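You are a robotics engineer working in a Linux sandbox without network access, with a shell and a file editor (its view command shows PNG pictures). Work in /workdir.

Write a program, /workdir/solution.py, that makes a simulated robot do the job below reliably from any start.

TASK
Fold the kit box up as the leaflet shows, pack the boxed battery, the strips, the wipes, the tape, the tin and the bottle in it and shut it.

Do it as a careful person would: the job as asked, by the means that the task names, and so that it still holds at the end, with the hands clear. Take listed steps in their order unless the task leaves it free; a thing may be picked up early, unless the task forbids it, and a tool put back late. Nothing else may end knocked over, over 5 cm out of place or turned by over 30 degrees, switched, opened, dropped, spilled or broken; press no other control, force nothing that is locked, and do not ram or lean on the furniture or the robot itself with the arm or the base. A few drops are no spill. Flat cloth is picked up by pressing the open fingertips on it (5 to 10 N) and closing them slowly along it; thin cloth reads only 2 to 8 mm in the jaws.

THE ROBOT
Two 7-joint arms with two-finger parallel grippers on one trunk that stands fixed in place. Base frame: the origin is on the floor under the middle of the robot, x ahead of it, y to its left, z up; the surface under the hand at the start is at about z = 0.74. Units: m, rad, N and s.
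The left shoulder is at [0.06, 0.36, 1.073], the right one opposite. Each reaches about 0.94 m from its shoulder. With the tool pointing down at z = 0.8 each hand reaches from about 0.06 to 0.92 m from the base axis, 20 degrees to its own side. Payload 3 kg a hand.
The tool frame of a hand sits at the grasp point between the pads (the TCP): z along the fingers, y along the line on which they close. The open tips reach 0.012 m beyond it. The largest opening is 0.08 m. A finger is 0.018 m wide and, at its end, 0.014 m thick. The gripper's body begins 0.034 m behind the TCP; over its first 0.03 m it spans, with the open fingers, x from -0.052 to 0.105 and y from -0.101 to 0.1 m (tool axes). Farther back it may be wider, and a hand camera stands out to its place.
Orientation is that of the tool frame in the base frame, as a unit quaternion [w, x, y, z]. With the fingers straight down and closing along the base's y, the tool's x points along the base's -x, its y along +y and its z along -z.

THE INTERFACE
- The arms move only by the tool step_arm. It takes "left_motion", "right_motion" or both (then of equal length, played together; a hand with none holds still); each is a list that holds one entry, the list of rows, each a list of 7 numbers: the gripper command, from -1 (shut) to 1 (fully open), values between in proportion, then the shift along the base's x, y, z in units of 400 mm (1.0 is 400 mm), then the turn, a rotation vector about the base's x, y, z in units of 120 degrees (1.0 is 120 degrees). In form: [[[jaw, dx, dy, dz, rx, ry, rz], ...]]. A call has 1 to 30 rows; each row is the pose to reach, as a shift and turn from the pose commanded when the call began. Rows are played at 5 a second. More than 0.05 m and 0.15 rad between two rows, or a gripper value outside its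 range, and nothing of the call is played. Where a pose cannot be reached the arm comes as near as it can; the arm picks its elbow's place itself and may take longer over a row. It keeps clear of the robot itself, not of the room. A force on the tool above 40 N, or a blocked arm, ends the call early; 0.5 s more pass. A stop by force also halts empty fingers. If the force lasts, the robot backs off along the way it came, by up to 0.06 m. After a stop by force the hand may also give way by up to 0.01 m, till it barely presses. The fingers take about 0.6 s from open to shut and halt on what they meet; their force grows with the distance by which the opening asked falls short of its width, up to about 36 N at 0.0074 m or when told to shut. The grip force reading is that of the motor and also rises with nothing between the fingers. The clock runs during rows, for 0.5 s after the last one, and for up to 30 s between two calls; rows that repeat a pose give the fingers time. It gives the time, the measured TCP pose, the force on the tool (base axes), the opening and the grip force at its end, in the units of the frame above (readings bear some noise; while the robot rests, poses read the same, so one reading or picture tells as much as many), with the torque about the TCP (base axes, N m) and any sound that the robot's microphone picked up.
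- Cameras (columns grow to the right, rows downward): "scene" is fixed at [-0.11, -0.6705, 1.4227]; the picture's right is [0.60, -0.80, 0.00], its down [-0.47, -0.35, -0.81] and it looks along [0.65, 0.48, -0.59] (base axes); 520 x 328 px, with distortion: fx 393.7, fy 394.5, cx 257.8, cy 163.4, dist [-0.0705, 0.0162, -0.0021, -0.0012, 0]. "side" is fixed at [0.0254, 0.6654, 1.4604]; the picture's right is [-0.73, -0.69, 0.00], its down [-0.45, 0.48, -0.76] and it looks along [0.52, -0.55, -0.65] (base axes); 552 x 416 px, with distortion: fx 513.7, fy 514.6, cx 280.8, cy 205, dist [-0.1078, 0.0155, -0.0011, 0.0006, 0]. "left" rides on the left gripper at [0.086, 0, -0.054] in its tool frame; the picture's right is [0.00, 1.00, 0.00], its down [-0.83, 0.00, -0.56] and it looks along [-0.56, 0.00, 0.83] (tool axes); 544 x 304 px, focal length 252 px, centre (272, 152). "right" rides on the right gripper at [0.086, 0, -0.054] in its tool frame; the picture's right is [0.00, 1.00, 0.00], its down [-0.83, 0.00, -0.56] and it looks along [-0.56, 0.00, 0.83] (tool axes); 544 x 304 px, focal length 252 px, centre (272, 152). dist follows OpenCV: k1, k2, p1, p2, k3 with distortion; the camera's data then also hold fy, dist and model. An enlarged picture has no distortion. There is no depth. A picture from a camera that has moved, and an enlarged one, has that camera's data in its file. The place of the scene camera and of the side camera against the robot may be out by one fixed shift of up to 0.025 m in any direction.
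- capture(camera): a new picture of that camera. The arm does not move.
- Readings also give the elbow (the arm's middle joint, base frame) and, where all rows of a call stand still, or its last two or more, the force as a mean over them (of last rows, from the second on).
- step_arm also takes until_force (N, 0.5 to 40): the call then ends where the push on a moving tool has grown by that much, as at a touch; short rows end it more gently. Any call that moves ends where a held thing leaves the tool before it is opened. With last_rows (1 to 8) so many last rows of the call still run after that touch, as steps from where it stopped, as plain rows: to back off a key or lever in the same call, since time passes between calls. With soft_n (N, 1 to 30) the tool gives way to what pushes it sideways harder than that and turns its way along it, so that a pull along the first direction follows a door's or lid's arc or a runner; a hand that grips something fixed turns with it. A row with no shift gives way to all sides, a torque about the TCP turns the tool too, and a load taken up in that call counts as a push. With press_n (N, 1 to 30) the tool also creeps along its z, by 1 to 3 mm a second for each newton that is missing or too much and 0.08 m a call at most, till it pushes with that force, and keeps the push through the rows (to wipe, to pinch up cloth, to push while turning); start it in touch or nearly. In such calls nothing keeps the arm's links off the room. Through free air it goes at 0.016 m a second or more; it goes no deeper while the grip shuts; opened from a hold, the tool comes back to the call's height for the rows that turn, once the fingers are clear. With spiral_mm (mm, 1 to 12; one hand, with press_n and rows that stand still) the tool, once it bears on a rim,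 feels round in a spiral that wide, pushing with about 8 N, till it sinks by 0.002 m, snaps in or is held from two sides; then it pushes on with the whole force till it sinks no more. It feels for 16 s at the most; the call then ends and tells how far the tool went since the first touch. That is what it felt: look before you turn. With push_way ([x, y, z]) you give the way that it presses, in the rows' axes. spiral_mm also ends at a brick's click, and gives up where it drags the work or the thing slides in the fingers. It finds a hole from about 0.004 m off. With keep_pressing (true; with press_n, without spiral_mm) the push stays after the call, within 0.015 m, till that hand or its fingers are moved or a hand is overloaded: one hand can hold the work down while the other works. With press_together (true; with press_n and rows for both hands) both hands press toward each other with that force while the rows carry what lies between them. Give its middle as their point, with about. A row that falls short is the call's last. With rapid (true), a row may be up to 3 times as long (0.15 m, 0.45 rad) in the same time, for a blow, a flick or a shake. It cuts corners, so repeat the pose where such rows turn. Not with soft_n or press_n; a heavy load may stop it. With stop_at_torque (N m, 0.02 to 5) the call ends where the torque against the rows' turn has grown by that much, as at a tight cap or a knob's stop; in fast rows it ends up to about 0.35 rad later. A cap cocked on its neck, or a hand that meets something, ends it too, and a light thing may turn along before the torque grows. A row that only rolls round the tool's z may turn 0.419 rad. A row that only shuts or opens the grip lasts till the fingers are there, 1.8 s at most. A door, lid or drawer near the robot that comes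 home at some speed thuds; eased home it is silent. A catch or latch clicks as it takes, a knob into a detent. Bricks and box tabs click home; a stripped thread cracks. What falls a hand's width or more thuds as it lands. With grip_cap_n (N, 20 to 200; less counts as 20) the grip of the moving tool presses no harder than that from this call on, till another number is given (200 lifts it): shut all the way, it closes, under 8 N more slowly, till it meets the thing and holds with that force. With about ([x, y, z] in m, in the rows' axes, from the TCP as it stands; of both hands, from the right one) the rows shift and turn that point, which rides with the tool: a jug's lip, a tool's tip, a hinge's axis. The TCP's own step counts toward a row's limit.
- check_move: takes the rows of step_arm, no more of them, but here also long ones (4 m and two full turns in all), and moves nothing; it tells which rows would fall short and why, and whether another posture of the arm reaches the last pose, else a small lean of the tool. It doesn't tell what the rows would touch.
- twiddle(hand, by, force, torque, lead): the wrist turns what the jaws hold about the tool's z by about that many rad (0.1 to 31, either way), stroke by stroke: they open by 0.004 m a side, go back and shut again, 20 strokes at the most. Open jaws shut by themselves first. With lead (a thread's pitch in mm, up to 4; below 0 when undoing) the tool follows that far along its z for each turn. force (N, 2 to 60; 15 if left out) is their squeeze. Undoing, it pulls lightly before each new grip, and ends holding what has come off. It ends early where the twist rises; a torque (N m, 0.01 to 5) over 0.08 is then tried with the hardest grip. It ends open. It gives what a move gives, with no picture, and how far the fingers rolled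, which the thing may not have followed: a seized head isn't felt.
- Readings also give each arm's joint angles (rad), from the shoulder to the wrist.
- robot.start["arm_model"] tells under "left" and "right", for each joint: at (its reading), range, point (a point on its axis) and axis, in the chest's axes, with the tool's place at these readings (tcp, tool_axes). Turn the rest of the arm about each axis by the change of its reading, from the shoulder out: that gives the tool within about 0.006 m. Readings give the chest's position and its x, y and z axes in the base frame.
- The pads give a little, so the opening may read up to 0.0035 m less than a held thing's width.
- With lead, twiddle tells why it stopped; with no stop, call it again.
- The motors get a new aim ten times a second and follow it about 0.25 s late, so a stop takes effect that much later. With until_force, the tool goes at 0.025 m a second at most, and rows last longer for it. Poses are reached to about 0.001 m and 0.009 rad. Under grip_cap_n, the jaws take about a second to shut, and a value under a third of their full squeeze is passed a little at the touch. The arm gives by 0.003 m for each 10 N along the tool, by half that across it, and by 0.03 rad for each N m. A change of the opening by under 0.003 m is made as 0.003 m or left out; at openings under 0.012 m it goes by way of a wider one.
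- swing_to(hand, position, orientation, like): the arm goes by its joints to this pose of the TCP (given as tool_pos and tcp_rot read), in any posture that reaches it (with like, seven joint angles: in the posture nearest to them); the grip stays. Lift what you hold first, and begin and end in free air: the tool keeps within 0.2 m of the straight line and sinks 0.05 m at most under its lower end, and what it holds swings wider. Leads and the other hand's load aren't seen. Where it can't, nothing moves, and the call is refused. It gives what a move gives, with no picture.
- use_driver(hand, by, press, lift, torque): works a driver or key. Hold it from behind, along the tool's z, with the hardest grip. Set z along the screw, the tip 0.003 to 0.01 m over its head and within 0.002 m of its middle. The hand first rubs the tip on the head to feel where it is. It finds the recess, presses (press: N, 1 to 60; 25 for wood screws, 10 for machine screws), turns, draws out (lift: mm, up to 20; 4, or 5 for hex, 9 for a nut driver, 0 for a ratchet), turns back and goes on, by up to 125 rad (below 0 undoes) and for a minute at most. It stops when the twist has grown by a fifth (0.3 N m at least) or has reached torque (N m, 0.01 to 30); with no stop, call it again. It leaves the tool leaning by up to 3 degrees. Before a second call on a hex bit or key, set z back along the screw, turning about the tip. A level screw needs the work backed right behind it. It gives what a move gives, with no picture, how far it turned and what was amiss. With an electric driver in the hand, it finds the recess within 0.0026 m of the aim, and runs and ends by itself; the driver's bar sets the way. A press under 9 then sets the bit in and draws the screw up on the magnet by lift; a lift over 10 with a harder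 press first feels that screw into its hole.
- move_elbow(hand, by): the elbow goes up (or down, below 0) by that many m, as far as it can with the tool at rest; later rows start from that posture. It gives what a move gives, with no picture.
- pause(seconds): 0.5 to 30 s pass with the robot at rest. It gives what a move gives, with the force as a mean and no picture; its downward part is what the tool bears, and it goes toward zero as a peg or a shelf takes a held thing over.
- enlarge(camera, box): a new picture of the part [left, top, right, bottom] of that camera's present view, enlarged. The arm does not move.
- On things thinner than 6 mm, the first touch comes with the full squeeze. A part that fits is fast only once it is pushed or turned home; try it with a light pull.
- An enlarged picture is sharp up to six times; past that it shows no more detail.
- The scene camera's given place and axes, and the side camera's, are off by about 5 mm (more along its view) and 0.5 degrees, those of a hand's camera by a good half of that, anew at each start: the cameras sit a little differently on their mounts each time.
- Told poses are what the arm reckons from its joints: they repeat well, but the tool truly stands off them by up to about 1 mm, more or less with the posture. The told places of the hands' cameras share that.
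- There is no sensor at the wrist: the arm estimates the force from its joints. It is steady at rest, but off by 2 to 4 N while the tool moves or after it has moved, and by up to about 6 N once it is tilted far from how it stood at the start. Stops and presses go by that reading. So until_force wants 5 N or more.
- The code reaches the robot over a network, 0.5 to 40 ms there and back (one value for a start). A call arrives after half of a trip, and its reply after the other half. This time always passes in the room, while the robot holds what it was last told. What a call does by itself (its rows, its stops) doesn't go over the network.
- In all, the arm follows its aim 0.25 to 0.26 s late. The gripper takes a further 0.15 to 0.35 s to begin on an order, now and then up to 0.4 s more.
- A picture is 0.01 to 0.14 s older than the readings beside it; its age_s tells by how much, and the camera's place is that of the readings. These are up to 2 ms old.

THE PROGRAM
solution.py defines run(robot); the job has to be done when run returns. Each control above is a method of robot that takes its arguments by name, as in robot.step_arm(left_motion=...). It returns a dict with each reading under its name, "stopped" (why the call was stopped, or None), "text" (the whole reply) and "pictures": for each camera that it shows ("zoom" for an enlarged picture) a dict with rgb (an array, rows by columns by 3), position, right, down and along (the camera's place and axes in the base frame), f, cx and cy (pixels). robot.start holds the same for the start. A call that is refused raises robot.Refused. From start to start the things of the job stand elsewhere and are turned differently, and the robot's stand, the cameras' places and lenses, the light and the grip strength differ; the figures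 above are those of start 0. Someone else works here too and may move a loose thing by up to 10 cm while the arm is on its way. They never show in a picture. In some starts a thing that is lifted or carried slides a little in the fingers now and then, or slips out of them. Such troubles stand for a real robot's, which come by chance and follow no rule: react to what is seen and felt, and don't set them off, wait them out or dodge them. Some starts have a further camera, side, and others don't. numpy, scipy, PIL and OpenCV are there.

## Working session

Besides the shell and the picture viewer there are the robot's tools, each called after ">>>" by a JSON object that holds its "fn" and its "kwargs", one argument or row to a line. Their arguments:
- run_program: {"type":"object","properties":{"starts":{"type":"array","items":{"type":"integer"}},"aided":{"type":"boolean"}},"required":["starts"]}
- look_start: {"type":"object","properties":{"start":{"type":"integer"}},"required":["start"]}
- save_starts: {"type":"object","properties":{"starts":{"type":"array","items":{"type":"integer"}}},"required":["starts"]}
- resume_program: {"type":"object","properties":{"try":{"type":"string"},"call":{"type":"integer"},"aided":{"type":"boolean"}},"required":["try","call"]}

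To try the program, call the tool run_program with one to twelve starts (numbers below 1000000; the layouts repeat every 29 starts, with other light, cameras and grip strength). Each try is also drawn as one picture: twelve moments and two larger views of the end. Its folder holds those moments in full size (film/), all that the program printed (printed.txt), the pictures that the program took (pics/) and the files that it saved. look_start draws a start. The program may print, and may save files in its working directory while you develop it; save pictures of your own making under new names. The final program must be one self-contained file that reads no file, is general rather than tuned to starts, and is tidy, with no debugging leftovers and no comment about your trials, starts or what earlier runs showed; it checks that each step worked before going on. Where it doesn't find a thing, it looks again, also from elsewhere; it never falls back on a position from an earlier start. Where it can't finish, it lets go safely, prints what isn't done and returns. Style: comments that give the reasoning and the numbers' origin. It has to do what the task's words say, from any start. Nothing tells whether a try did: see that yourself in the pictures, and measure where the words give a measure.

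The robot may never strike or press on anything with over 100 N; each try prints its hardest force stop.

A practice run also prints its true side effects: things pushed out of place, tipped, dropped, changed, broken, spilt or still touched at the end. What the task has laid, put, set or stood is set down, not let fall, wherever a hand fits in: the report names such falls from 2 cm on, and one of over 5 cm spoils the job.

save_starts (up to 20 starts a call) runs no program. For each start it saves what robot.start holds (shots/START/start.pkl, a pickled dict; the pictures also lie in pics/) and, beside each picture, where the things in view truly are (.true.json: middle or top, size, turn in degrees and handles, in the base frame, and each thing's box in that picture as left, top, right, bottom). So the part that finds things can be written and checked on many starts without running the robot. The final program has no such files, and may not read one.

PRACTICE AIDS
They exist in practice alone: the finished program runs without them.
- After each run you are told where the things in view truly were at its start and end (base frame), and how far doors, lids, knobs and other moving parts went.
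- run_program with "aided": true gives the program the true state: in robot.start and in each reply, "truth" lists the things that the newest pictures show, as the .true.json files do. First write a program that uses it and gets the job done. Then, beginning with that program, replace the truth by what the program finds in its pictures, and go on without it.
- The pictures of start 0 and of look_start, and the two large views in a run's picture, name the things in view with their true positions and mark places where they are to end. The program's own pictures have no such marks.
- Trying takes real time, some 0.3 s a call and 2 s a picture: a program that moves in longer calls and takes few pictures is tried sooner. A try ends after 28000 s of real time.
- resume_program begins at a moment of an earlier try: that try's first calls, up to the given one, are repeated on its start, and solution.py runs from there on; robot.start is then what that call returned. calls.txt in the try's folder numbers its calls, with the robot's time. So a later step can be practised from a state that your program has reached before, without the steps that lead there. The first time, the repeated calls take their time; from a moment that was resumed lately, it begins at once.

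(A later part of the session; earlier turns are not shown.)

```bash
cd /workdir; sed -n 720,1122p dev/job.py
```

```text
    def approach(self, name):
        """Goes to just above the item and answers with the grasp, once a look from there has confirmed it."""
        for _ in range(5):
            spot = self.items[name]
            grasp = self.choose_grasp(name, spot)
            log('grasp', name, spot.middle.round(), round(spot.yaw), f'cost {grasp.cost:.1f}', grasp.hand, round(bearing(grasp.R[:, 0])), round(grasp.opening), round(grasp.rise, 1), grasp.plain)  # DEV
            if grasp.cost > TOO_DEAR:
                raise Upset(f'there is no room to take the {name}')
            self.park(other(grasp.hand))
            self.travel(grasp.hand, spot.middle + UP * 61, grasp.R, grasp.opening)
            if spot.tilt is not None:
                return grasp
            view = self.view(grasp.hand)
            spots = [s for s in find_item(view, name, spot.middle[2] - ITEMS[name][2] / 2, spot.middle, 130) if s.score > 0.6]
            item_seen(self, name, spots, view)  # DEV
            if not spots:
                self.seek(name)
                continue
            self.items[name] = seen_at = min(spots, key=lambda s: np.linalg.norm(s.middle - spot.middle))
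            spin = wrap(seen_at.yaw - spot.yaw, 180) * (name not in ROUND)
            if np.linalg.norm(seen_at.middle - spot.middle) < 10 and abs(spin) < 10:
                return grasp._replace(R=turn(UP, spin) @ grasp.R)
        raise Upset(f'the {name} is not seen from close by')

    def pick(self, name):
        arms, grasp = self.arms, self.approach(name)
        hand, R, spot = grasp.hand, grasp.R, self.items[name]
        # A fallen item's pose is less sure, and it may be caught askew.
        tcp, unsure = spot.middle + UP * grasp.rise - R @ TIP, 5 * (spot.tilt is not None)
        arms.move(hand, (tcp + UP * 45, R), (tcp + UP * (22 + 3 * unsure), R), step=15)
        if not self.lower(hand, tcp, R, 2 + unsure):
            raise Upset(f'a finger met something beside the {name}')
        arms.move(hand, opening=0, grip_cap_n=20)
        show(self, 'gripped', hand)  # DEV
        if not -6 < arms.opening(hand) - grasp.width < 3 + unsure:
            raise Upset(f'the {name} is not between the fingers')
        self.held[hand] = name
        arms.move(hand, (tcp + UP * 20, R), step=10, carrying=True)
        return grasp

    def lower(self, hand, tcp, R, slack=2.0):
        """Feels down to this pose; answers whether it came within `slack` of it before it met something."""
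        for _ in range(3):
            before = self.arms.pose(hand)[0][2]
            if self.arms.move(hand, (tcp, R), step=5, until_force=8, may_stop=True, carrying=hand in self.held):
                return True
            if 'left the tool' in self.arms.last['stopped']:
                raise Upset('it slipped from the fingers')
            if before - self.arms.pose(hand)[0][2] < 1 and self.arms.force(hand)[2] > 8:
                break
        return self.arms.pose(hand)[0][2] - tcp[2] < slack

    def set_down(self, name, grasp, middle, R, spare):
        """Sets the held item down with its middle at this place, and opens the fingers by `spare`."""
        arms, hand, height, tilted = self.arms, grasp.hand, ITEMS[name][2], self.items[name].tilt is not None
        self.travel(hand, np.r_[middle[:2], TABLE + 72], R)
        if middle[2] - height / 2 > TABLE + 1:
            local = self.box.local(middle)
            self.check()
            middle = self.box.point(local)
        tcp = middle + UP * grasp.rise - R @ TIP
        arms.move(hand, (np.r_[tcp[:2], arms.aim[hand][0][2]], R), carrying=True)
        if not arms.holds(hand):
            raise Upset(f'the {name} slipped from the fingers')
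        # An item that has slid in the fingers lands up to 13 mm early. If its place is taken again and again, it goes on
        # top of what lies there: the box has room for two layers.
        if not self.lower(hand, tcp, R, 35 if tilted else 24 if self.attempt > 2 else 14):
            raise Upset(f'the {name} met something on its way down')
        show(self, 'set', hand)  # DEV
        short = UP * max(arms.pose(hand)[0][2] - tcp[2], 0)
        middle, tcp = middle + short * (short[2] > 14), tcp + short
        arms.move(hand, opening=min(grasp.width + spare, 80))
        del self.held[hand]
        if not tilted:
            self.dropped.discard(name)
        self.items[name] = Spot(middle, bearing(R[:, 0]) + 90 * (grasp.width != ITEMS[name][1]), 1)
        arms.move(hand, (tcp + UP * 25, R), step=8)
        arms.go({hand: [(tcp + UP * 75, R)]})

    def put_aside(self, name, goal):
        """To the nearest free place where it is out of the box's way and easy to take again."""
        spot, (length, _, height, _) = self.items[name], ITEMS[name]
        grasp = self.choose_grasp(name, spot)
        places = block(np.arange(self.edge[0] + 60, 820, 15), np.arange(self.span[1] + 15, self.span[0] - 15, -15), (TABLE + height / 2,))
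        places = places[(np.linalg.norm(places[:, :2] - SHOULDERS[grasp.hand], axis=1) < REACH) & (self.leaflet.gap(places) > 40)]
        floor = Floor({**self.folds, 'back': 0, 'lid': 0}, [n for n in STEPS if n not in self.done])
        others = np.vstack([self.clutter, *[item_points(n, s) for n, s in self.items.items() if n != name]])
        now, then = np.r_[self.box.origin[:2], goal.yaw + wrap(self.box.yaw - goal.yaw)], np.r_[goal.origin[:2], goal.yaw]
        room = [floor.gap(Frame(*slide_way(now, then, k), goal.mirror).local(places)) - 15 for k in np.linspace(0, 1, 5)]
        room.append(np.linalg.norm(places[:, None, :2] - others[None, :, :2], axis=2).min(1) - 25)
        costs = np.linalg.norm(places - spot.middle, axis=1) / 100 + 2 * np.maximum(length / 2 - np.min(room, 0), 0)
        if not grasp.plain:
            # The hand won't stand as it does when it takes the item again, so its body needs room all round.
            costs += np.maximum(115 - Floor(self.folds).gap(self.box.local(places)), 0) / 5
        best, raised = (TOO_DEAR, None, None), box_points(self.box, {**self.folds, 'back': max(33, self.folds.get('back', 0))})
        for k in np.argsort(costs)[:250]:
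            for yaw in ((0,) if name in ROUND else (0, 90)) * bool(costs[k] < best[0] - 0.5):
                cost = costs[k] + self.choose_grasp(name, Spot(places[k], yaw, 1), raised).cost
                best = (cost, k, yaw) if cost < best[0] else best
        _, k, yaw = best
        if k is None:
            self.misses.append(goal.origin)
            raise Upset(f'there is no room to put the {name} aside')
        log('aside', name, places[k], yaw, best[0])  # DEV
        grasp = self.pick(name)
        camera = bearing(self.choose_grasp(name, Spot(places[k], yaw, 1)).R[:, 0])
        camera += (90 if camera % 360 < 180 else -90) * (grasp.width != ITEMS[name][1])
        self.set_down(name, grasp, places[k], turn(UP, camera - bearing(grasp.R[:, 0])) @ grasp.R, 14)

    # ------------------------------------------------------------ after a fall

    def locate(self, name):
        """Looks from four sides at the place where an item was lost, and again if it shows up elsewhere."""
        for _ in range(4):
            near = self.items[name].middle
            hand = nearest_hand(near)
            # The camera looks 34 degrees back under the hand. The headings are spread over the wrist's range.
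            cameras = -wrist_roll(hand, (near, attitude(0))) + np.array([-125, -42, 42, 125])
            for height in (max(self.top() + 40, 170), 280):
                places = near[:2] - SHOULDERS[hand] + [heading(a)[:2] * (0.67 * height - 40) for a in cameras]
                places = SHOULDERS[hand] + places / np.maximum(np.linalg.norm(places, axis=1, keepdims=True) / (REACH - 20), 1)
                stations = [(np.r_[p, TABLE + height], attitude(a)) for p, a in zip(places, cameras)]
                if all(self.leaflet.gap(hand_corners(*station)).min() > 30 for station in stations):
                    break
            self.park(other(hand))
            (q, Q), views = self.arms.aim[hand], []
            self.arms.go({hand: [(np.r_[q[:2], max(q[2], TABLE + height + 12)], Q)]})
            for p, R in stations[::1 if self.arms.rolled(hand) < 0 else -1]:
                self.arms.go({hand: [(p - R @ TIP, R, 0)]})
                views.append(self.view(hand))
            self.find_items(views, [packed for packed in self.done if packed in ITEMS], 40)
            spot = find_fallen(views, name, near, solids(self.box, self.folds), self.could_lie)
            fallen_seen(self, name, spot)  # DEV
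            if not spot or spot.score < 0.55:
                self.seek(name)
                continue
            self.items[name] = spot
            if np.linalg.norm((spot.middle - near)[:2]) < 70:
                return spot
        raise Upset(f'the {name} is not seen from close by')

    def uncover(self, name):
        """Slides the box away from an item under its lid or against a wall, if that helps. The flat blank took that room."""
        spot = self.items[name]
        u, v, _ = self.box.local(spot.middle)
        way = np.array([-np.sign(u), 0, 0] if abs(u) > 125 and v > -89 else [0, -np.sign(v), 0])
        for far in np.arange(30, 211 if way[1] < 0 else 71, 20):
            place = Frame(*self.box.point(way * far)[:2], self.box.yaw, self.box.mirror)
            if self.choose_grasp(name, spot._replace(tilt=None), box_points(place, self.folds)).cost < 12:
                log('  uncover', way * far)  # DEV
                self.slide(place)
                self.inspect(*GUESSES['back'] * ('back' in self.folds))
                return True
        return False

    def drag(self, name):
        """A fingertip on its top draws an item to where it can be taken; one that stands on edge tips over."""
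        spot, (length, width, height, _) = self.items[name], ITEMS[name]
        hand, axes, points = nearest_hand(spot.middle), item_axes(spot), self.obstacles(name)
        half = np.min(np.array([length, width, height]) / 2 / np.maximum(abs(axes[2]), 0.01))
        top, on_edge = spot.middle + UP * half, axes[2, 2] < 0.6
        shifts = [heading(bearing(axes[:, 2])) * far for far in (35, -35)] if on_edge else [
            heading(a) * far for a in range(0, 360, 30) for far in (5, 10, 20, 35)]

        def cost(shift):
            moved = spot._replace(middle=spot.middle + shift - UP * (half - height / 2), tilt=None if on_edge else spot.tilt)
            own = np.array([[-length / 2, length / 2, -width / 2, width / 2, height / 2 - 4]]) * (0.85 if name in ROUND else 1)
            jammed = max(0, -gap_to(points, (moved.middle, attitude(spot.yaw)), own))
            return np.linalg.norm(shift) / 10 + (200 + jammed if jammed > 3 else self.choose_grasp(name, moved).cost)

        shift = min(shifts, key=cost)
        strain, R = min(((max(self.strain(hand, p, attitude(a), 0, points) for p in (top, top + shift)), attitude(a))
                         for a in range(0, 360, 30)), key=lambda s: s[0])
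        log('  drag', (shift @ self.box.axes).round(), round(cost(shift)), 'strain', round(strain), on_edge)  # DEV
        if strain > TOO_DEAR:
            raise Upset(f'there is no room to get at the {name}')
        self.travel(hand, top + UP * 50, R, 0)
        self.arms.move(hand, (top + UP * 15 - R @ TIP, R), step=10)
        self.lower(hand, top - UP * 6 - R @ TIP, R)
        show(self, 'on top', hand)  # DEV
        self.arms.move(hand, (self.arms.aim[hand][0] + shift - UP * 2, R), step=4, may_stop=True)
        show(self, 'dragged', hand)  # DEV
        self.lift(hand)

    def recover(self, name):
        """Works on a fallen item until it lies flat on the table, to be taken and set down like any other."""
        for _ in range(6):
            spot, lying = self.locate(name), TABLE + ITEMS[name][2] / 2
            free, level = self.choose_grasp(name, spot).cost < TOO_DEAR, spot.tilt[2, 2]
            outside = (abs(self.box.local(spot.middle)[:2] - (0, 30)) > (106, 120)).any() and spot.middle[2] < TABLE + 36
            if outside and not free and self.uncover(name):
                continue
            if not free or level < 0.6:
                self.drag(name)
            elif level < cos(20) or spot.middle[2] > lying + 7 or Floor(self.folds).gap(self.box.local(spot.middle)) < 10:
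                self.put_aside(name, self.box)
            else:
                self.items[name] = Spot(np.r_[spot.middle[:2], lying], spot.yaw, spot.score)
                return
        raise Upset(f'the {name} cannot be taken where it has fallen')

    # ------------------------------------------------------------ packing

    def in_place(self, name):
        """Within the room that the other items leave it; after three tries, anywhere clear of the wings and the flap will do."""
        spot, (u, v, along) = self.items[name], SLOTS[name]
        if self.attempt > 2:
            return (abs(self.box.local(item_points(name, spot)) - (0, 4, 0)) < (99, 82, 48)).all()
        askew = abs(wrap(spot.yaw - self.box.yaw - along, 180)) * (name not in ROUND)
        return np.linalg.norm(self.box.local(spot.middle)[:2] - (u, v)) < 8 and askew < 8

    def pack(self, name):
        if name not in self.items:
            self.seek(name)
        grasp = self.choose_grasp(name, self.items[name])
        if self.in_place(name) or grasp.cost > TOO_DEAR and self.in_tray(name):
            return
        if not grasp.plain:
            self.put_aside(name, self.box)
        grasp = self.pick(name)
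        if not grasp.plain:
            raise Upset(f'the {name} has moved to an awkward place')
        u, v, along = SLOTS[name]
        middle = self.box.point([u, v, CARD + ITEMS[name][2] / 2])
        poses = [self.box.pose([u, v, CARD + GRIP_HEIGHT], attitude(camera)) for camera in {along, -along}]
        # Of the two ways round, the hand takes the one that its wrist has room for and that keeps its camera off the lid.
        lid = box_points(self.box, self.folds)
        self.set_down(name, grasp, middle, min(poses, key=lambda pose: abs(wrist_roll(grasp.hand, pose))
                                               + 140 * (gap_to(lid, pose, hand_blocks(0)[-4:]) < 3))[1], 5)
        view = self.view(grasp.hand)
        spots = [s for s in find_item(view, name, self.items[name].middle[2] - ITEMS[name][2] / 2, middle, 20) if s.score > 0.55]
        item_seen(self, name, spots, view)  # DEV
        self.items[name] = spots[0] if spots else self.items[name]
        if not self.in_place(name):
            raise Upset(f'the {name} is not in its place')

    def count_items(self):
        """A last look into the tray. What isn't seen there is sought on the table, and has to be packed again."""
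        views = self.inspect()
        for name in ITEMS:
            spots = [s for view in views for s in find_item(view, name, TABLE + CARD, self.items[name].middle, 20) if s.score > 0.4]
            log('count', name, [round(s.score, 2) for s in spots])  # DEV
            if not spots:
                with contextlib.suppress(Upset):
                    self.seek(name)
            if not self.in_tray(name):
                self.done.remove(name)

    # ------------------------------------------------------------ shutting

    def shut(self):
        """B brings the lid over and holds it; F tucks the flap in behind the inner wall and presses the lid home."""
        arms, F, B = self.arms, self.F, self.B
        R, toe, heel, flap = attitude(-90, 45, -90), TIP - [9, 0, 0], TIP + [9, 0, 0], min(self.folds['flap'], 80)

        def behind(back, w, camera=90, lean=40):
            """A corner of the shut fingers against the back wall, at the height w: turning about it doesn't drag the box."""
            off = 45 * cos(back) + (52 - w) * max(sin(-lean), 0)
            return self.box.pose([0, 90.5 + off, w], attitude(camera, lean, 90), TIP + [-9, 13, 0])

        def tucking(lid, flap, off=0):
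            def along(a):
                return np.array([0, cos(a), sin(a)])
            p = [0, 89, 51.5] + 168 * along(90 + lid) + 26 * along(90 + lid + flap) + (1.5 + off) * along(lid + flap)
            return self.box.pose(p, attitude(-90, 25, -90), toe)

        # The wings pass over the ears only while the back wall is upright, so that is pushed up first, by itself.
        back, lid = self.folds['back'], self.folds['lid'] + 4
        way = [self.on_lid(slope - lid, lid, 152, attitude(90, 40, 90), [-9, 0, 0]) for slope in np.arange(max(back + lid - 14, 12), 90, 7)]
        back = max(back - 8, 82 - lid)
        way += [behind(a, max(33, 50 * sin(a) - 8)) for a in np.linspace(back, 90, 8)]
        p, Q = self.box.unpose(way[0])
        self.hover({F: ((0, -110), R, 0), B: (p + [0, 30, 0], Q, 0)}, max(220, self.top() + 30))
        self.check()
        at = self.box.pose
        # F is a stop before the front wall, or B's push would slide the box.
        self.descend(F, [0, -100, 45], R, toe)
        arms.move(F, at([0, -91, 45], R, toe), step=3)
        self.descend(B, p + [0, 30, 0], Q)
        arms.move(B, *way[:-8], way[-8], step=11)  # DEV
        show(self, 'slid down', B, F)  # DEV
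        arms.move(B, *way[-7:], step=11)  # DEV
        #F arms.move(B, *way, step=11)
        show(self, 'upright', B, F)  # DEV
        # B's fingers stay there, as the stop for F's push, while its palm turns over the lid and brings it down.
        arms.move(B, *[behind(90, 42, 90 - 15 * k, 40 - 2 * k) for k in range(7)], twist=4)
        show(self, 'turned', B, F)  # DEV
        arms.move(B, *[behind(90, w, 0, lean) for w, lean in ((42, 20), (39, 10), (36, -4))], twist=3, step=3)
        show(self, 'palm', B, F)  # DEV
        arms.move(F, at([0, -115, 48], R, toe), tucking(72, flap, 30), step=15)
        arms.move(F, tucking(72, flap, 5), step=8)
        arms.move(F, *[tucking(*state) for state in ((72, flap), (72, max(flap, 85)), (72, 95), (73, 106), (75, 106), (77.5, 104))], step=2)
        show(self, 'tucked', F, B)  # DEV
        arms.move(B, behind(90, 36, 0, -12.5), twist=2)
        show(self, 'follow', B, F)  # DEV
        p, Q = self.tip(F)
        arms.move(F, at(p + [0, -20, 4], Q), step=5)
        Q = attitude(-90, 33, -90)
        arms.move(F, at(p + [0, -20, 45], Q), at([0, -62, 98], Q, heel), step=15)
        show(self, 'off flap', F, B)  # DEV
        arms.move(F, *[at([0, -66, h], Q, heel) for h in (80, 52)], step=2.5)
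        show(self, 'pressed', F, B)  # DEV
        arms.pause(5)
        p, R = self.tip(B)
        arms.move(B, at(p + [0, 8, 45], R), at(p + [0, 80, 100], R), step=20)
        arms.move(F, at([0, -66, 62], Q, heel), step=3)
        self.folds.update(GUESSES['lid'][0])
        self.stand_back()
        arms.pause(5)
        if not self.is_shut():
            raise Upset('the lid has not stayed shut')

    def is_shut(self):
        slope, likeness = lid_slope(self.inspect(*GUESSES['lid']), self.box)
        log('lid slope', slope, round(likeness, 2))  # DEV
        return likeness > 0.8 and slope > 178

    # ------------------------------------------------------------ the whole

    def let_go(self):
        """Sets down what a hand still holds and takes both hands clear."""
        arms = self.arms
        for hand in HANDS:
            arms.aim[hand] = arms.pose(hand)
            name = self.held.get(hand)
            if name and arms.holds(hand):
                p, R = self.items[name].middle + UP * (GRIP_HEIGHT - ITEMS[name][2] / 2), arms.pose(hand)[1]
                self.travel(hand, p + UP * 65, R)
                self.lower(hand, p + UP * 9 * abs(R[2, 0]) - R @ TIP, R)
            elif name:
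                self.items[name] = Spot(np.r_[arms.pose(hand)[0][:2], TABLE + 10], 0, 0)
                self.dropped.add(name)
            if arms.jaw[hand] < arms.opening(hand) - 0.7:
                arms.move(hand, opening=min(arms.opening(hand) + (10 if name else 30), 80), may_stop=True)
            self.held.pop(hand, None)
        # The arm that reaches farther lies over the other one, so it rises first.
        for hand in sorted(HANDS, key=lambda h: -arms.pose(h)[0][0]):
            # A wrist at the end of its range rolls back on the way, or it could follow no move at all.
            (p, R), back = arms.pose(hand), np.clip(arms.rolled(hand), -138, 138) - arms.rolled(hand)
            with contextlib.suppress(Upset):
                arms.move(hand, *[(p + UP * 30 * k, turn(UP, back * k) @ R) for k in (1 / 3, 1)], step=8, free=True, may_stop=True)

    def step(self, name):
        """Does one step. After an upset, it first looks at what has come of the last attempt."""
        if name == 'survey':
            return self.survey()
        if self.attempt and name == 'lid' and self.is_shut():
            return
        if self.attempt and name in PANELS and name not in GUESSES:
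            self.measure(name)
        elif self.attempt and name != 'lid':
            # A thing that has fallen on the lid may have knocked it down.
            self.inspect(*GUESSES.get('back' if name in ITEMS else name, ()))
        for fallen in sorted(self.dropped) * bool(self.attempt):
            if self.attempt < 5 or not self.in_tray(fallen):
                self.recover(fallen)
        if name in ITEMS and self.folds['back'] + self.folds['lid'] < 20:
            self.done.remove('back')
            raise Upset('the back wall has been knocked down')
        if name not in ITEMS or name == 'battery' or self.attempt:
            self.make_room()
        if name in ITEMS:
            self.pack(name)
        elif name.endswith(('side', 'ear', 'wing')):
            {'side': self.fold_side, 'ear': self.fold_ear, 'wing': self.fold_wing}[name.split()[-1]](name)
        else:
            {'front': self.fold_front, 'flap': self.fold_flap, 'back': self.fold_back, 'count': self.count_items, 'lid': self.shut}[name]()

    def work(self):
        """Goes through the steps in their order, with six attempts at each."""
        attempts = collections.Counter()
        while len(self.done) < len(STEPS):
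            name = next(name for name in STEPS if name not in self.done)
            self.attempt = attempts[name]
            attempts[name] += 1
            try:
                log(f'==== {name} #{self.robot.n} t={self.arms.last["clock"]:.0f}')  # DEV
                if self.attempt:
                    self.let_go()
                self.step(name)
                self.done.append(name)
                self.misses, self.arms.cramped = [], 0
            except (Upset, self.robot.Refused, ValueError) as why:
                log('!!!! UPSET', repr(why)[:110], [f.name for f in traceback.extract_tb(why.__traceback__)[2:]])  # DEV
                #F print(f'{name}, attempt {self.attempt + 1}: {why}')
                if 'out of reach' in str(why) and name in PANELS:
                    self.misses.append(self.box.origin)
                if self.attempt >= 5:
                    return self.give_up(why)

    def give_up(self, why):
        with contextlib.suppress(Upset, self.robot.Refused):
            self.let_go()
        with contextlib.suppress(Upset, self.robot.Refused):
            self.arms.go({hand: [(np.r_[p[:2], max(p[2], TABLE + 260)], R)] for hand, (p, R) in self.arms.aim.items()})
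        print(f'Stopped because {why}. Not done:', ', '.join(name for name in STEPS if name not in self.done))


STEPS = ('survey', 'near side', 'far side', 'near front ear', 'far front ear', 'near back ear', 'far back ear', 'front', 'flap',
         'near wing', 'far wing', 'back', *ITEMS, 'count', 'lid')
GUESSES = {'front': [dict(front=a, top=b, inner=c) for a, b, c in ((89.5, 88, 92), (78, 35, 60), (52, 52, 45), (50, 25, 5), (22, 22, 18), (20, 5, 0), (6, 4, 0))],
           'back': [dict(back=a, lid=b) for a, b in ((30, 3), (45, 3), (14, 22), (15, 0), (0, 0))],
           'lid': (dict(back=88, lid=92, flap=88), dict(back=75, lid=57, flap=70), dict(back=60, lid=30), dict(back=30, lid=3))}
```

```bash
cd /workdir; cat dev/dbg.py; cat dev/xd.py; cat dev/xw.py; cat dev/mock.py; cat dev/head.py
```

```text
import pickle, copy, time, traceback
from PIL import Image
def log(*a):
    with open('log.txt','a') as f: print(*a,file=f)
SH={'lid flap':'flap','right lid wing':'Rwing','left lid wing':'Lwing','lid':'lid','left front ear':'LFe','right front ear':'RFe','left back ear':'LBe','right back ear':'RBe','back wall':'back','left side':'Ls','right side':'Rs','front wall':'front','wall top':'top','inner wall':'inner'}
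def things(r):
    t=r.get('truth') or []
    return t['things'] if isinstance(t,dict) else t
def tr(r):
    o={}
    for x in things(r):
        n=x['name']
        if n=='kit box': o['box']=(x['centre'],x['yaw'],x['tilt'])
        elif 'now' in x and n.startswith('kit box'): o[SH[n[8:]]]=x['now']
    return o
def freeze(v):
    if isinstance(v,(Frame,Leaflet)): return ('@obj',type(v).__name__,copy.deepcopy(v.__dict__))
    if isinstance(v,Spot): return ('@spot',tuple(v))
    if isinstance(v,dict): return {k:freeze(x) for k,x in v.items()}
    return v if isinstance(v,np.ndarray) and v.size>100 else copy.deepcopy(v)
def thaw(v):
    if isinstance(v,tuple) and v and isinstance(v[0],str) and v[0]=='@obj':
        o=object.__new__(globals()[v[1]]); o.__dict__.update(v[2]); return o
    if isinstance(v,tuple) and v and isinstance(v[0],str) and v[0]=='@spot': return Spot(*v[1])
    if isinstance(v,dict): return {k:thaw(x) for k,x in v.items()}
    return copy.deepcopy(v)
class Spy:
    """counts calls, keeps the newest reply and the program state before each call"""
    def __init__(s,robot,n0=0,states=None):
        s._r=robot; s.n=n0; s.start=robot.start; s.Refused=robot.Refused; s.reply=robot.start; s.states=states or {}; s.job=None; s.known={}; s.pics=[]
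    def mark(s):
        if s.job is not None:
            a=s.job.arms
            s.states[s.n]=dict(arms=copy.deepcopy(dict(aim=a.aim,jaw=a.jaw,unsure=a.unsure,clicks=a.clicks,cramped=a.cramped,last={k:v for k,v in a.last.items() if k not in('pictures','arm_model','truth')})),job=freeze({k:v for k,v in s.job.__dict__.items() if k not in('arms','robot')}))
    def __getattr__(s,name):
        f=getattr(s._r,name)
        def call(**kw):
            s.mark(); r=f(**kw); s.n+=1
            if name=='check_move': return r
            s.reply=r
            s.known.update({x['name']:dict(x,n=s.n) for x in things(r)})
            if r.get('stopped') and 'as much as was asked' not in r['stopped']: log(f'   #{s.n} STOP',r['stopped'][:160])
            for l in r.get('text','').split('\n'):
                if any(w in l.lower() for w in('sound','heard','short','click','thud','out of reach')): log(f'   #{s.n} {l[:220]}')
            return r
        return call
    def dump(s):
        s.mark(); pickle.dump(s.states,open('states.pkl','wb')); pickle.dump(s.pics,open('views.pkl','wb'))
def keep(job,picture,hand):
    spy=job.robot
    spy.pics.append(dict(n=spy.n,picture=dict(picture,rgb=np.array(picture['rgb'],np.uint8)),hand=hand,reading={k:v for k,v in job.arms.last.items() if k not in('pictures','arm_model','truth')},truth=things(spy.reply),mount=job.mounts[hand].copy(),folds=dict(job.folds),box=freeze(getattr(job,'box',None))))
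LAST={}
def show(job,tag,*hands):
    a=job.arms; spy=a.robot; t=tr(spy.reply); s=f"#{spy.n} {tag}: t={a.last['clock']:.0f} "
    for h in hands:
        p,R=job.box.unpose(a.pose(h)); F=job.box.axes.T@a.force(h)
        s+=f"{h[0]}({p[0]:.1f},{p[1]:.1f},{p[2]:.1f}) F({F[0]:.0f},{F[1]:.0f},{F[2]:.0f}) op{a.opening(h):.1f} "
    bx=t.pop('box',None)
    if bx:
        d=job.box.local(np.array(bx[0])*1000); e=wrap(bx[1]-job.box.yaw)
        if np.hypot(*d[:2])>1.5 or abs(e)>1 or bx[2]: s+=f"off({d[0]:.0f},{d[1]:.0f},{e:.0f}d,tilt{bx[2]}) "
    s+=' '.join(f'{k}={v:.0f}' for k,v in t.items() if abs(v-LAST.get(k,0))>1.5); LAST.update({k:v for k,v in t.items() if abs(v-LAST.get(k,0))>1.5})
    log(s+probe(job))
PROBE=[True]
def probe(job):
    a=job.arms; pl,pr=a.aim['left'][0],a.aim['right'][0]; d=(pr-pl)*[1,1,0]; out=''
    if not PROBE[0] or np.linalg.norm(d)>330: return ''
    ax=job.box.axes
    for nm,e in (('u',ax[:,0]),('v',ax[:,1])):
        if abs(e@d)<40: continue
        e=e*np.sign(e@d)
        rows=[[float(np.clip(a.jaw['left']/40-1,-1,1)),*[float(x) for x in e*3*k/400],0,0,0] for k in range(1,11)]
        try: t=job.robot.check_move(left_motion=[rows])['text']
        except Exception as x: return ' probe? '+repr(x)[:80]
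        m=re.search(r'row (\d+)[^;]*other arm',t)
        if m: out+=f' MARGIN {nm}<{3*int(m.group(1))}'
    return out
def true_frame(r):
    """box pose from the truth, yaw refined with the pivots of parts hinged on the floor"""
    T={x['name']:x for x in things(r)}; b=T['kit box']; c=np.array(b['centre'][:2])*1000; yaw=b['yaw']
    P={'left side':(-106.5,0),'right side':(106.5,0),'front wall':(0,-89),'back wall':(0,89)}
    num=0; den=1/0.29**2
    for n,q in P.items():
        x=T.get('kit box '+n)
        if x:
            d=np.array(x['pivot'][:2])*1000-c; e=(np.degrees(np.arctan2(d[1],d[0])-np.arctan2(q[1],q[0]))-yaw+180)%360-180
            w=(np.hypot(*q)*np.pi/180/0.41)**2; num+=w*e; den+=w
    yaw+=num/den
    return Frame(c[0],c[1],yaw,mirror=abs((yaw+180)%360-180)<90)
def true_folds(ts,mirror):
    o={}
    for x in ts:
        if 'now' in x and x['name'].startswith('kit box'):
            n=x['name'][8:].replace('lid ','').replace('wall top','top').replace(' wall','')
            o[n.replace('right','far' if mirror else 'near').replace('left','near' if mirror else 'far')]=x['now']
    return o
def seen(job,tag,fit,views):
    spy=job.robot; s=f"#{spy.n} {tag} share {fit.share:.2f} +-{fit.unsure:.1f} moved {np.round(job.box.local(fit.place.origin)[:2],1).tolist()},{wrap(fit.place.yaw-job.box.yaw):.1f}"
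    ts=[x for x in spy.known.values() if x['n']>spy.n-len(views)]; tf=true_folds(ts,job.box.mirror)
    if any(x['name']=='kit box' for x in ts):
        T=true_frame({'truth':ts}); s+=f" err {np.round(T.local(fit.place.origin)[:2],1).tolist()},{wrap(fit.place.yaw-T.yaw):.1f}"
    if tag=='inspect': s+=' '+' '.join(f"{k}={v:.0f}"+(f"/{tf[k]:.0f}" if k in tf else '') for k,v in fit.folds.items() if abs(v-job.folds.get(k,0))>1.5 or abs(v-tf.get(k,v))>3)
    log(s)
def item_seen(job,name,spots,view):
    x=job.robot.known.get('boxed battery' if name=='battery' else name)
    log('  seen',name,[(round(s.score,2),np.round(s.middle-np.array(x['centre'])*1000,1).tolist() if x else s.middle.round().tolist(),round(wrap(s.yaw-x['yaw'],180)) if x and name not in ROUND else 0) for s in spots],(job.box.local(np.array(x['centre'])*1000).round().tolist(),x['tilt']) if x else '')
def sheet(ims,name,cols=3):
    ims=list(ims)
    if not ims: return
    while len(ims)%cols and len(ims)>cols: ims.append(ims[0]*0)
    Image.fromarray(np.vstack([np.hstack(ims[i:i+cols]) for i in range(0,len(ims),cols)])).save(name)
def harness(robot,body,resume=None):
    n0,states=0,None
    if resume:
        states={k:v for k,v in pickle.load(open(f'/workdir/runs/{resume[0]}/states.pkl','rb')).items() if k<=resume[1]}; n0=resume[1]
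    spy=Spy(robot,n0,states)
    if resume: spy.start={**states[n0]['arms']['last'],**robot.start}
    job=Job(spy)
    if resume:
        st=copy.deepcopy(states[n0]); a=job.arms; a.aim,a.jaw,a.unsure,a.clicks=[st['arms'][k] for k in('aim','jaw','unsure','clicks')]; job.__dict__.update(thaw(st['job']))
    spy.job=job
    try: body(job)
    except Exception: log(traceback.format_exc())
    finally: spy.dump()
def zoom(job,name,centre,half=110,cam='scene'):
    pic=job.robot.capture(camera=cam)['pictures'][cam]
    q=np.column_stack([pic[k] for k in('right','down','along')]).T@(job.box.point(centre)-np.array(pic['position'])*1000)
    x,y=pic['cx']+pic['f']*q[0]/q[2],pic['cy']+pic['f']*q[1]/q[2]; h=half*pic['f']/q[2]
    z=job.robot.enlarge(camera=cam,box=[int(x-1.3*h),int(y-h),int(x+1.3*h),int(y+h)])['pictures']['zoom']
    Image.fromarray(np.uint8(z['rgb'])).save(name+'.png')
def allangles(job):
    log('    ',{SH[n[8:]]:(x['now'],x['n']) for n,x in job.robot.known.items() if 'now' in x and n.startswith('kit box') and x['n']>=job.robot.n-2})
def peek(job,name=None):
    for cam in ('scene','side','left','right'):
        try: job.robot.capture(camera=cam)
        except Exception: continue
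        t=tr(job.robot.reply)
        if 'lid' in t: break
    log('     peek',cam,{k:v for k,v in t.items() if k in('lid','back','flap','Lwing','Rwing')})
    if name: zoom(job,name,[0,0,50],130)
def fallen_seen(job,name,spot):
    x=job.robot.known.get('boxed battery' if name=='battery' else name)
    t=f"true {job.box.local(np.array(x['centre'])*1000).round().tolist()} tilt {x['tilt']} (#{x['n']})" if x else ''
    if not spot: return log(f'#{job.robot.n} FALLEN',name,'none',t)
    e=(spot.middle-np.array(x['centre'])*1000)@job.box.axes if x else job.box.local(spot.middle)
    log(f'#{job.robot.n} FALLEN',name,f'score {spot.score:.2f} err',e.round().tolist(),'tilt',round(np.degrees(np.arccos(min(1,spot.tilt[2,2])))),'yaw',round(wrap(spot.yaw-x['yaw'],180)) if x and name not in ROUND else '',t)
def lies(j,name):
    for cam in ('scene','side','left','right'):
        try: j.robot.capture(camera=cam)
        except Exception: continue
        x=[x for x in things(j.robot.reply) if x['name']==('boxed battery' if name=='battery' else name)]
        if x: return log('  LIES',name,j.box.local(np.array(x[0]['centre'])*1000).round().tolist(),'tilt',x[0]['tilt'],'yaw',round(wrap(x[0]['yaw']-j.box.yaw)))
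    log('  LIES',name,'unseen')
def body(j):
    rng=np.random.default_rng(int(j.robot.start['left_tool_pos'][0]*1e4+abs(j.robot.start['right_tool_pos'][1])*1e4))
    todo=set(ITEMS); play=j.arms.play
    def play2(routes,may_stop=False,carrying=False,**o):
        hand=next(iter(routes)); name=j.held.get(hand)
        if carrying and name in todo and name==next(n for n in STEPS if n not in j.done) and len(routes[hand])>8:
            todo.discard(name); rows=routes[hand]; k=int(rng.integers(2,len(rows)-3))
            play({hand:rows[:k]+[(p,R,min(80,j.arms.opening(hand)+12)) for p,R,_ in rows[k:k+4]]},True)
            j.arms.pause(1)
            log('  DROP',name,f'{k}/{len(rows)}',j.box.unpose(rows[k][:2])[0].round().tolist()); lies(j,name)
            raise Upset('forced drop')
        return play(routes,may_stop,carrying,**o)
    j.arms.play=play2; PROBE[0]=False; failed=False
    while len(j.done)<len(STEPS):
        j.work()
        if len(j.done)<len(STEPS):
            name=next(n for n in STEPS if n not in j.done); log('FAILED',name); j.done.append(name)
            if name not in ITEMS or name=='bottle': break
            lies(j,name); j.done+=[n for n in('count','lid') if n not in j.done]
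def run(robot): harness(robot,body)
def body(j):
    j.work()
def run(robot): harness(robot,body)
"""offline smoke test: kinematic robot, faked vision"""
import sys,os
os.chdir('/workdir/tmp')
src=open('/workdir/solution.py').read(); exec(compile(src,'solution.py','exec'))
LAY=pickle.load(open('/workdir/tmp/lay.pkl','rb'))
class Mock:
    class Refused(Exception): pass
    def __init__(s):
        s.P={'left':[np.array([651.,215,1034]),attitude(180),80.],'right':[np.array([489.,-343,1034]),attitude(180),80.]}; s.t=0; s.start=s.r(); s.worst=0
    def r(s,text=''):
        o=dict(clock=s.t,stopped=None,text=text,pictures={'left':0,'right':0})
        for h,(p,R,g) in s.P.items():
            q=Rotation.from_matrix(R).as_quat(); o.update({h+'_tool_pos':list(p/1000),h+'_tcp_rot':[q[3],*q[:3]],h+'_opening':g/1000,h+'_finger_force':16,h+'_wrist_force':list(-J.holding*(p[2]<762)) if 'J' in globals() else [0,0,0],h+'_ft_torque':[0,0,0],h+'_joint angles':[0]*6+[(wrist_roll(h,(p,R))*(1 if h=='left' else -1)-45)*DEG]})
        return o
    def step_arm(s,**k):
        rec={}
        for h in HANDS:
            if h+'_motion' not in k: continue
            rec[h]=[]
            rows=np.array(k[h+'_motion'][0]); assert 1<=len(rows)<=30 and abs(rows).max()<=1,rows
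            p0,R0,_=s.P[h]; pp,RR=p0,R0
            for row in rows:
                p,R=p0+row[1:4]*400,Rotation.from_rotvec(row[4:]*120*DEG).as_matrix()@R0
                if np.linalg.norm(p-pp)>50 or Rotation.from_matrix(R@RR.T).magnitude()>0.15+0.269*(abs(R[:,2]@RR[:,2])>0.99999): raise AssertionError(('row too long',np.linalg.norm(p-pp),Rotation.from_matrix(R@RR.T).magnitude()))
                pp,RR=p,R; rec[h].append((p,R))
                if 'until_force' in k and k['until_force']==7 and False: break
            g=(row[0]+1)*40
            if g<1 and 'grip_cap_n' in k:
                near=[n for n,sp in J.items.items() if np.linalg.norm(sp.middle-p)<25]
                g=ITEMS[near[0]][int(abs(wrap(bearing(R[:,0])-J.items[near[0]].yaw,180))<45)] if near else 2.6
            elif g<1 and s.P[h][2]>1 and J.held.get(h) or g<1 and 2<s.P[h][2]<3: g=s.P[h][2]
            s.P[h]=[p+UP*(2.9 if k.get('until_force')==7 else 0),R,g]; n=len(rows)
        s.t+=0.5+0.2*n
        for i in range(n): TRACK.append((J.done[-1] if J.done else '',{h:rec[h][i] if h in rec else (s.P[h][0],s.P[h][1]) for h in HANDS}))
        return s.r('heard: click, click')
    def pause(s,seconds): s.t+=seconds; return s.r()
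    def capture(s,camera): return s.r()
Job.view=lambda s,h:None
def fit_box(views,place,folds,slack,*a,**k): return Fit(place,dict(folds),1,0.3,0 if 0 not in [folds.get(n,1) for n in slack if slack[n]>5] else 9)
def seen(*a): pass
def lid_slope(*a): return 180,1
def item_seen(*a): pass
def find_clutter(*a): return np.empty((0,3))
def find_item(view,name,level,near=None,*a,**k): return [Spot(np.array(near),J.items[name].yaw,0.9)]
def log(*a):
    t=' '.join(map(str,a))
    if '!!!!' in t or 'Traceback' in t or '-v' in sys.argv and t[0]!='#': print(t)
for s in [int(a) for a in sys.argv[1:] if a[0]!='-']:
    o,yaw,c,a,edge,items=LAY[s]; f=c-heading(a)[:2]*96.5
    search_box=lambda *a:Frame(*o[:2],yaw)
    find_table_edge=lambda *_:edge
    find_leaflet=lambda *_:Leaflet(f-heading(a+90)[:2]*224,f+heading(a+90)[:2]*224,740)
    agree=lambda views,name,*_:J.items.get(name) or Spot(*items.get(name,(np.array([600.,450,749]),0,1)))
    TRACK=[]; R=Mock(); spy=Spy(R); J=Job(spy); t0=time.time()
    J.work(); print(s,'done',len(J.done),'of',len(STEPS),'t=%.0f'%R.t,'calls',spy.n,'cpu %.0f'%(time.time()-t0))
    pickle.dump(TRACK,open(f'/workdir/tmp/track{s}.pkl','wb'))
"""Folds the kit box as the leaflet shows, packs the six items in it and shuts the lid.

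Lengths are in mm, angles in degrees, forces in N. All that is looked for is found with the two hand cameras.
"""
```

```bash
cd /workdir; cat dev/vision.py
```

```text
# ---------------------------------------------------------------- the blank

def both_ways(half):
    """A panel that is symmetric about the v axis, from the corners on its +u side."""
    return half + [(-u, v) for u, v in half[::-1]]


def make_panels():
    """name: (parent, point on the crease, heading from the crease to the free edge, flat outline)."""
    panels = {
        'floor': (None, None, None, both_ways([(106.5, -89), (106.5, 89)])),
        'front': ('floor', (0, -89), -90, both_ways([(107, -139), (107, -89)])),
        'top': ('front', (0, -139), -90, both_ways([(103.3, -146), (103.3, -139)])),
        'inner': ('top', (0, -146), -90, both_ways([(41, -194.3), (43, -197.3), (73, -197.3), (75, -194.3), (101.3, -194.3), (103.3, -146)])),
        'back': ('floor', (0, 89), 90, both_ways([(106, 89), (106, 139)])),
        'lid': ('back', (0, 139), 90, both_ways([(102.7, 139), (102.7, 307)])),
        'flap': ('lid', (0, 307), 90, both_ways([(97.5, 307), (85.5, 348.2)]))}
    for s, end in ((1, 'near'), (-1, 'far')):
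        def side(*corners):
            return [(s * u, v) for u, v in corners[::s]]
        panels[end + ' side'] = ('floor', (s * 106.5, 0), 90 - s * 90,
                                 side((106.5, -85.7), (156.5, -85.7), (156.5, 85.7), (106.5, 85.7)))
        panels[end + ' front ear'] = (end + ' side', (0, -85.7), -90,
                                      side((109.5, -145.7), (144.5, -145.7), (154.5, -125.5), (154.5, -85.7), (109.5, -85.7)))
        panels[end + ' back ear'] = (end + ' side', (0, 85.7), 90,
                                     side((109.5, 85.7), (154.5, 85.7), (154.5, 123), (144.5, 143), (109.5, 143)))
        panels[end + ' wing'] = ('lid', (s * 102, 0), 90 - s * 90,
                                 side((102, 146), (111, 147), (121, 154), (136, 175.5), (143.8, 191.5), (143.8, 284.5), (102, 300)))
    return panels


PANELS = make_panels()


def rim_samples(outline, spacing=7.0):
    """Points along an anticlockwise outline (corners left out) and the outline's direction there."""
    points, ways = [], []
    for a, b in zip(np.array(outline, float), np.roll(outline, -1, 0)):
        length = np.linalg.norm(b - a)
        n = max(1, int(length / spacing))
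        points += [np.r_[a + (b - a) * (k + 0.5) / n, 0] for k in range(n)]
        ways += [np.r_[(b - a) / length, 0]] * n
    return np.array(points), np.array(ways)


RIMS = {name: rim_samples(panel[3]) for name, panel in PANELS.items()}
CORNERS = {name: np.array([(u, v, 0.0) for u, v in panel[3]]) for name, panel in PANELS.items()}


def unfold(place, folds):
    """Rotation and offset that take each flat panel's middle plane to the base frame."""
    frames = {}
    for name, (parent, crease, out, _) in PANELS.items():
        if parent is None:
            frames[name] = place.axes, place.point([0, 0, CARD / 2])
            continue
        R, t = frames[parent]
        fold, crease = turn(heading(out - 90), folds.get(name, 0)), np.r_[crease, 0.0]
        frames[name] = R @ fold, t + R @ (crease - fold @ crease)
    return frames


def solids(place, folds):
    """The corners of each panel's two faces, in the base frame."""
    return [np.vstack([CORNERS[name] + [0, 0, w] for w in (-CARD / 2, CARD / 2)]) @ R.T + t
            for name, (R, t) in unfold(place, folds).items()]


# ---------------------------------------------------------------- pictures

class View:
    """One picture of a hand's camera, balanced so that the grey table reads 1 in each colour."""

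    def __init__(self, picture, hand, mount, robot_parts):
        self.hand, self.f = hand, picture['f']
        self.middle = np.array([picture['cx'], picture['cy']]) - 0.5
        self.told = np.array(picture['position']) * 1000, np.column_stack([picture[k] for k in ('right', 'down', 'along')])
        self.mount(mount)
        self.colours = None
        rgb = cv2.GaussianBlur(np.array(picture['rgb'], np.float32), (0, 0), 0.7)
        self.free = self.cover(robot_parts, grow=4) == 0
        # The grey fingers give the light's cast roughly: their cooler half, as card close by tints them.
        own, pixels = rgb[::2, ::2][~self.free[::2, ::2]], rgb[::3, ::3][self.free[::3, ::3]]
        own, pixels = own[own.mean(1) >= np.median(own.mean(1))], pixels[(pixels.mean(1) > 45) & (pixels.mean(1) < 190)]
        own = own / own.mean(1, keepdims=True)
        grey = 110 * np.median(own[own[:, 0] - own[:, 2] <= np.median(own[:, 0] - own[:, 2])], 0)
        for spread in (0.2, 0.15):
            plain = pixels[np.ptp(pixels / grey, axis=1) < spread * (pixels / grey).mean(1)]
            grey = np.median(plain, 0) if len(plain) > 50 else grey
        self.rgb = rgb / grey
        r, g, b = cv2.split(self.rgb)
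        self.light = (r + g + b) / 3
        self.warmth = r - b
        self.green = (g - (r + b) / 2) / (self.light + 0.1)
        self.card = (self.warmth > 0.2 * (self.light + 0.1)) & (self.warmth < 0.8 * self.light) & (abs(self.green) < 0.12)

    def mount(self, error):
        """Takes out the camera's error on its mount: a shift (mm) and a turn (degrees) in its own axes."""
        place, axes = self.told
        self.place, self.axes = place + axes @ error[:3], axes @ turn(error[3:], 1)

    def depth(self, points):
        return (points - self.place) @ self.axes[:, 2]

    def pixel(self, points):
        q = (points - self.place) @ self.axes
        return self.middle + self.f * q[..., :2] / np.maximum(q[..., 2:], 5)

    def ground(self, pixels, z):
        ray = np.concatenate([(pixels - self.middle) / self.f, np.ones(np.shape(pixels)[:-1] + (1,))], -1) @ self.axes.T
        return self.place + ray * (z - self.place[2]) / np.minimum(ray[..., 2:], -0.05)

    def cover(self, bodies, grow=0):
        """Where convex bodies (each given by its corners) lie in the picture."""
        mask = np.zeros((int(self.middle[1] * 2 + 1), int(self.middle[0] * 2 + 1)), np.uint8)
        for corners in bodies:
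            d = self.depth(corners) - 15
            ahead, behind = corners[d > 0], corners[d <= 0]
            if len(ahead) and len(behind):
                share = (d[d > 0, None] / (d[d > 0, None] - d[None, d <= 0]))[..., None]
                ahead = np.vstack([ahead, (ahead[:, None] * (1 - share) + behind[None] * share).reshape(-1, 3)])
            if len(ahead):
                cv2.fillConvexPoly(mask, cv2.convexHull(np.int32(self.pixel(ahead) * 8)), 1, shift=3)
        return cv2.dilate(mask, np.ones((2 * grow + 1,) * 2, np.uint8))

    @staticmethod
    def read(image, pixels):
        """The image's values at these pixels (rows by columns by 2), 0 outside it."""
        return cv2.remap(np.float32(image), np.float32(pixels), None, cv2.INTER_LINEAR)

    def plan(self, image, xs, ys, z):
        """The image as seen from above on the level z: rows along x, columns along y."""
        return self.read(image, self.pixel(np.stack([*np.meshgrid(xs, ys, indexing='ij'), np.full((len(xs), len(ys)), z)], -1)))


def outline_matches(view, place, folds, reach):
    """Pairs points of the box's outline with the card's edge in the picture, up to `reach` pixels off."""
    frames, names, local, points, ways, outward = unfold(place, folds), [], [], [], [], []
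    for name, (R, t) in frames.items():
        rim, way = RIMS[name]
        out = np.cross(way, [0, 0, 1]) @ R.T
        sight = view.place - (rim @ R.T + t)
        # The outline is that of the face turned to the camera. Cut edges are dark, unless they face up into the light.
        face = np.sign(sight @ R[:, 2]) * np.where((out[:, 2] > 0.5) & ((sight * out).sum(1) > 0), -1, 1)
        rim = rim + np.outer(face, [0, 0, CARD / 2])
        names += [name] * len(rim)
        local.append(rim), points.append(rim @ R.T + t), ways.append(way @ R.T), outward.append(out)
    names, local, points, ways, outward = np.array(names), *map(np.vstack, (local, points, ways, outward))
    at = view.pixel(points)
    normal = (view.pixel(points + ways) - at) @ [[0, -1], [1, 0]]
    normal *= np.sign(((view.pixel(points + outward) - at) * normal).sum(1, keepdims=True))
    normal /= np.linalg.norm(normal, axis=1, keepdims=True) + 1e-9
    steps = np.arange(-reach - 3, reach + 3.1, 0.5)
    lines = at[:, None] + steps[:, None] * normal[:, None]
    # Only edges against the table count: 4 to 9 mm farther out, the box must have ended.
    beyond = at[:, None] + (np.array([4.0, 6.5, 9])[:, None] * view.f / np.maximum(view.depth(points), 40)[:, None, None] + 1) * normal[:, None]
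    free = view.read(view.free, lines) > 0.99
    seen = (view.read(view.cover(solids(place, folds)), beyond).max(1) == 0) & (view.depth(points) > 40)
    seen &= free[:, abs(steps) <= 3].all(1)
    warmth, card = view.read(view.warmth, lines), view.read(view.card, lines) > 0.5
    drop = (warmth[:, :-4] - warmth[:, 4:])[:, 4:-4]
    valid = card[:, :-12] & ~card[:, 12:] & free[:, :-12] & free[:, 12:]
    steps = steps[6:-6]
    k = np.argmax(drop * valid * (1 - 0.5 * abs(steps) / reach), 1)
    rows = np.arange(len(k))
    found = seen & valid[rows, k] & (drop[rows, k] > 0.06)
    share = np.maximum(drop - 0.5 * drop[rows, k, None], 0) * (abs(steps - steps[k, None]) <= 2) + 1e-9
    edge = at + normal * ((share * steps).sum(1) / share.sum(1))[:, None]
    # The card is known to about 0.6 mm, which close by counts for more than the picture's one pixel.
    normal /= np.hypot(1, 0.6 * view.f / np.maximum(view.depth(points), 40))[:, None]
    return dict(names=names[found], local=local[found], edge=edge[found], normal=normal[found], seen=names[seen])


def misses(view, match, frames):
    """How far, in pixels, each matched point of the outline lies from its edge."""
    points = np.empty_like(match['local'])
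    for name, (R, t) in frames.items():
        mine = match['names'] == name
        points[mine] = match['local'][mine] @ R.T + t
    return ((view.pixel(points) - match['edge']) * match['normal']).sum(1)


def fit_box(views, place, folds, slack, mounts=None, reaches=(14, 8, 4, 3), off=40):
    """Fits the box's place, the folds named in `slack` (each with its spread in degrees) and, if given, the mounts."""
    loose, hands = list(slack), list(mounts or ())
    start = np.r_[place.origin[:2], place.yaw, [folds.get(name, 0) for name in loose], np.zeros(6 * len(hands))]
    spread = np.r_[off, off, off / 3, [slack[name] for name in loose], [2, 2, 3, 0.3, 0.3, 0.3] * len(hands)]

    def model(x):
        for k, hand in enumerate(hands):
            mounts[hand] = x[3 + len(loose) + 6 * k:][:6]
        for view in views if hands else ():
            view.mount(mounts[view.hand])
        return Frame(*x[:3], place.mirror), {**folds, **dict(zip(loose, x[3:]))}

    def residuals(x):
        frames = unfold(*model(x))
        return np.concatenate([misses(view, match, frames) for view, match in zip(views, matches)])

    x = start.copy()
    for reach in reaches:
        matches = [outline_matches(view, *model(x), reach) for view in views]
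        r = residuals(x)
        J = np.column_stack([(residuals(x + 0.1 * e) - r) / 0.1 for e in np.eye(len(x))])
        step = np.zeros(len(x))
        for scale in (reach, reach / 2, reach / 4, reach / 4):
            # Neighbouring points share their errors, so each counts as if it were 2 pixels unsure.
            weight = 0.25 / (1 + ((r + J @ step) / scale) ** 2) ** 2
            H = J.T * weight @ J + np.diag(spread ** -2)
            step = np.linalg.solve(H, (start - x) / spread ** 2 - J.T * weight @ r)
        x += step
    matches, unsure = [outline_matches(view, *model(x), reaches[-1]) for view in views], np.sqrt(np.diag(np.linalg.inv(H)))
    share = (abs(residuals(x)) < 1.5).sum() / max(sum(len(match['seen']) for match in matches), 30)
    misfit = sum(((view.cover(solids(*model(x))) > 0) != view.card)[view.free].sum() for view in views)
    return Fit(*model(x), share, max(*unsure[:2], 2 * unsure[2]), misfit)


# The share of the outline that is found, the place's uncertainty in mm, and the pixels that box and card don't have in common.
Fit = collections.namedtuple('Fit', 'place folds share unsure misfit')


def search_box(views, place, folds, yaws):
    """The place, anywhere on the table, where the box's shape covers the most card and the least else."""
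    cell, z = 8.0, place.origin[2]
    xs, ys, n = np.arange(-300, 1500, cell), np.arange(-1000, 1000, cell), 60
    plans = [view.plan(np.where(view.card, 1, -1) * view.free, xs, ys, z) for view in views]
    best = (-np.inf, place)
    for yaw in yaws:
        bodies, score = solids(Frame(*place.origin[:2], yaw, place.mirror), folds), 0
        for view, plan in zip(views, plans):
            shape = np.zeros((2 * n + 1,) * 2, np.float32)
            for corners in bodies:
                shadow = view.place + (corners - view.place) * (view.place[2] - z) / np.maximum(view.place[2] - corners[:, 2:], 20)
                cv2.fillConvexPoly(shape, cv2.convexHull(np.int32(((shadow - place.origin)[:, 1::-1] / cell + n) * 8)), 1, shift=3)
            score = score + cv2.matchTemplate(plan, shape, cv2.TM_CCORR)
        i, j = np.unravel_index(score.argmax(), score.shape)
        best = max(best, (score[i, j], Frame(xs[i + n], ys[j + n], yaw, place.mirror)), key=lambda b: b[0])
    return best[1]


def lid_slope(views, place):
    """A lid that is nearly shut lies within the box's outline, but its print shows its height to two cameras.

    Answers with the slope (180 is level) at which the print lies alike in both pictures, and how alike that is.
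    """
    print_on_lid, best = block(np.arange(-90, 91, 1.5), np.arange(200, 300, 1.5), (-CARD / 2,)), (-1, 0)
    for slope in np.arange(160, 186, 0.5):
        R, t = unfold(place, dict(back=88, lid=slope - 88))['lid']
        pixels = [view.pixel(print_on_lid @ R.T + t)[None] for view in views]
        free = np.all([view.read(view.free, at) > 0.99 for view, at in zip(views, pixels)], 0)
        if free.mean() > 0.3:
            best = max(best, (np.corrcoef([view.read(view.light, at)[free] for view, at in zip(views, pixels)])[0, 1], slope))
    return best[::-1]
```

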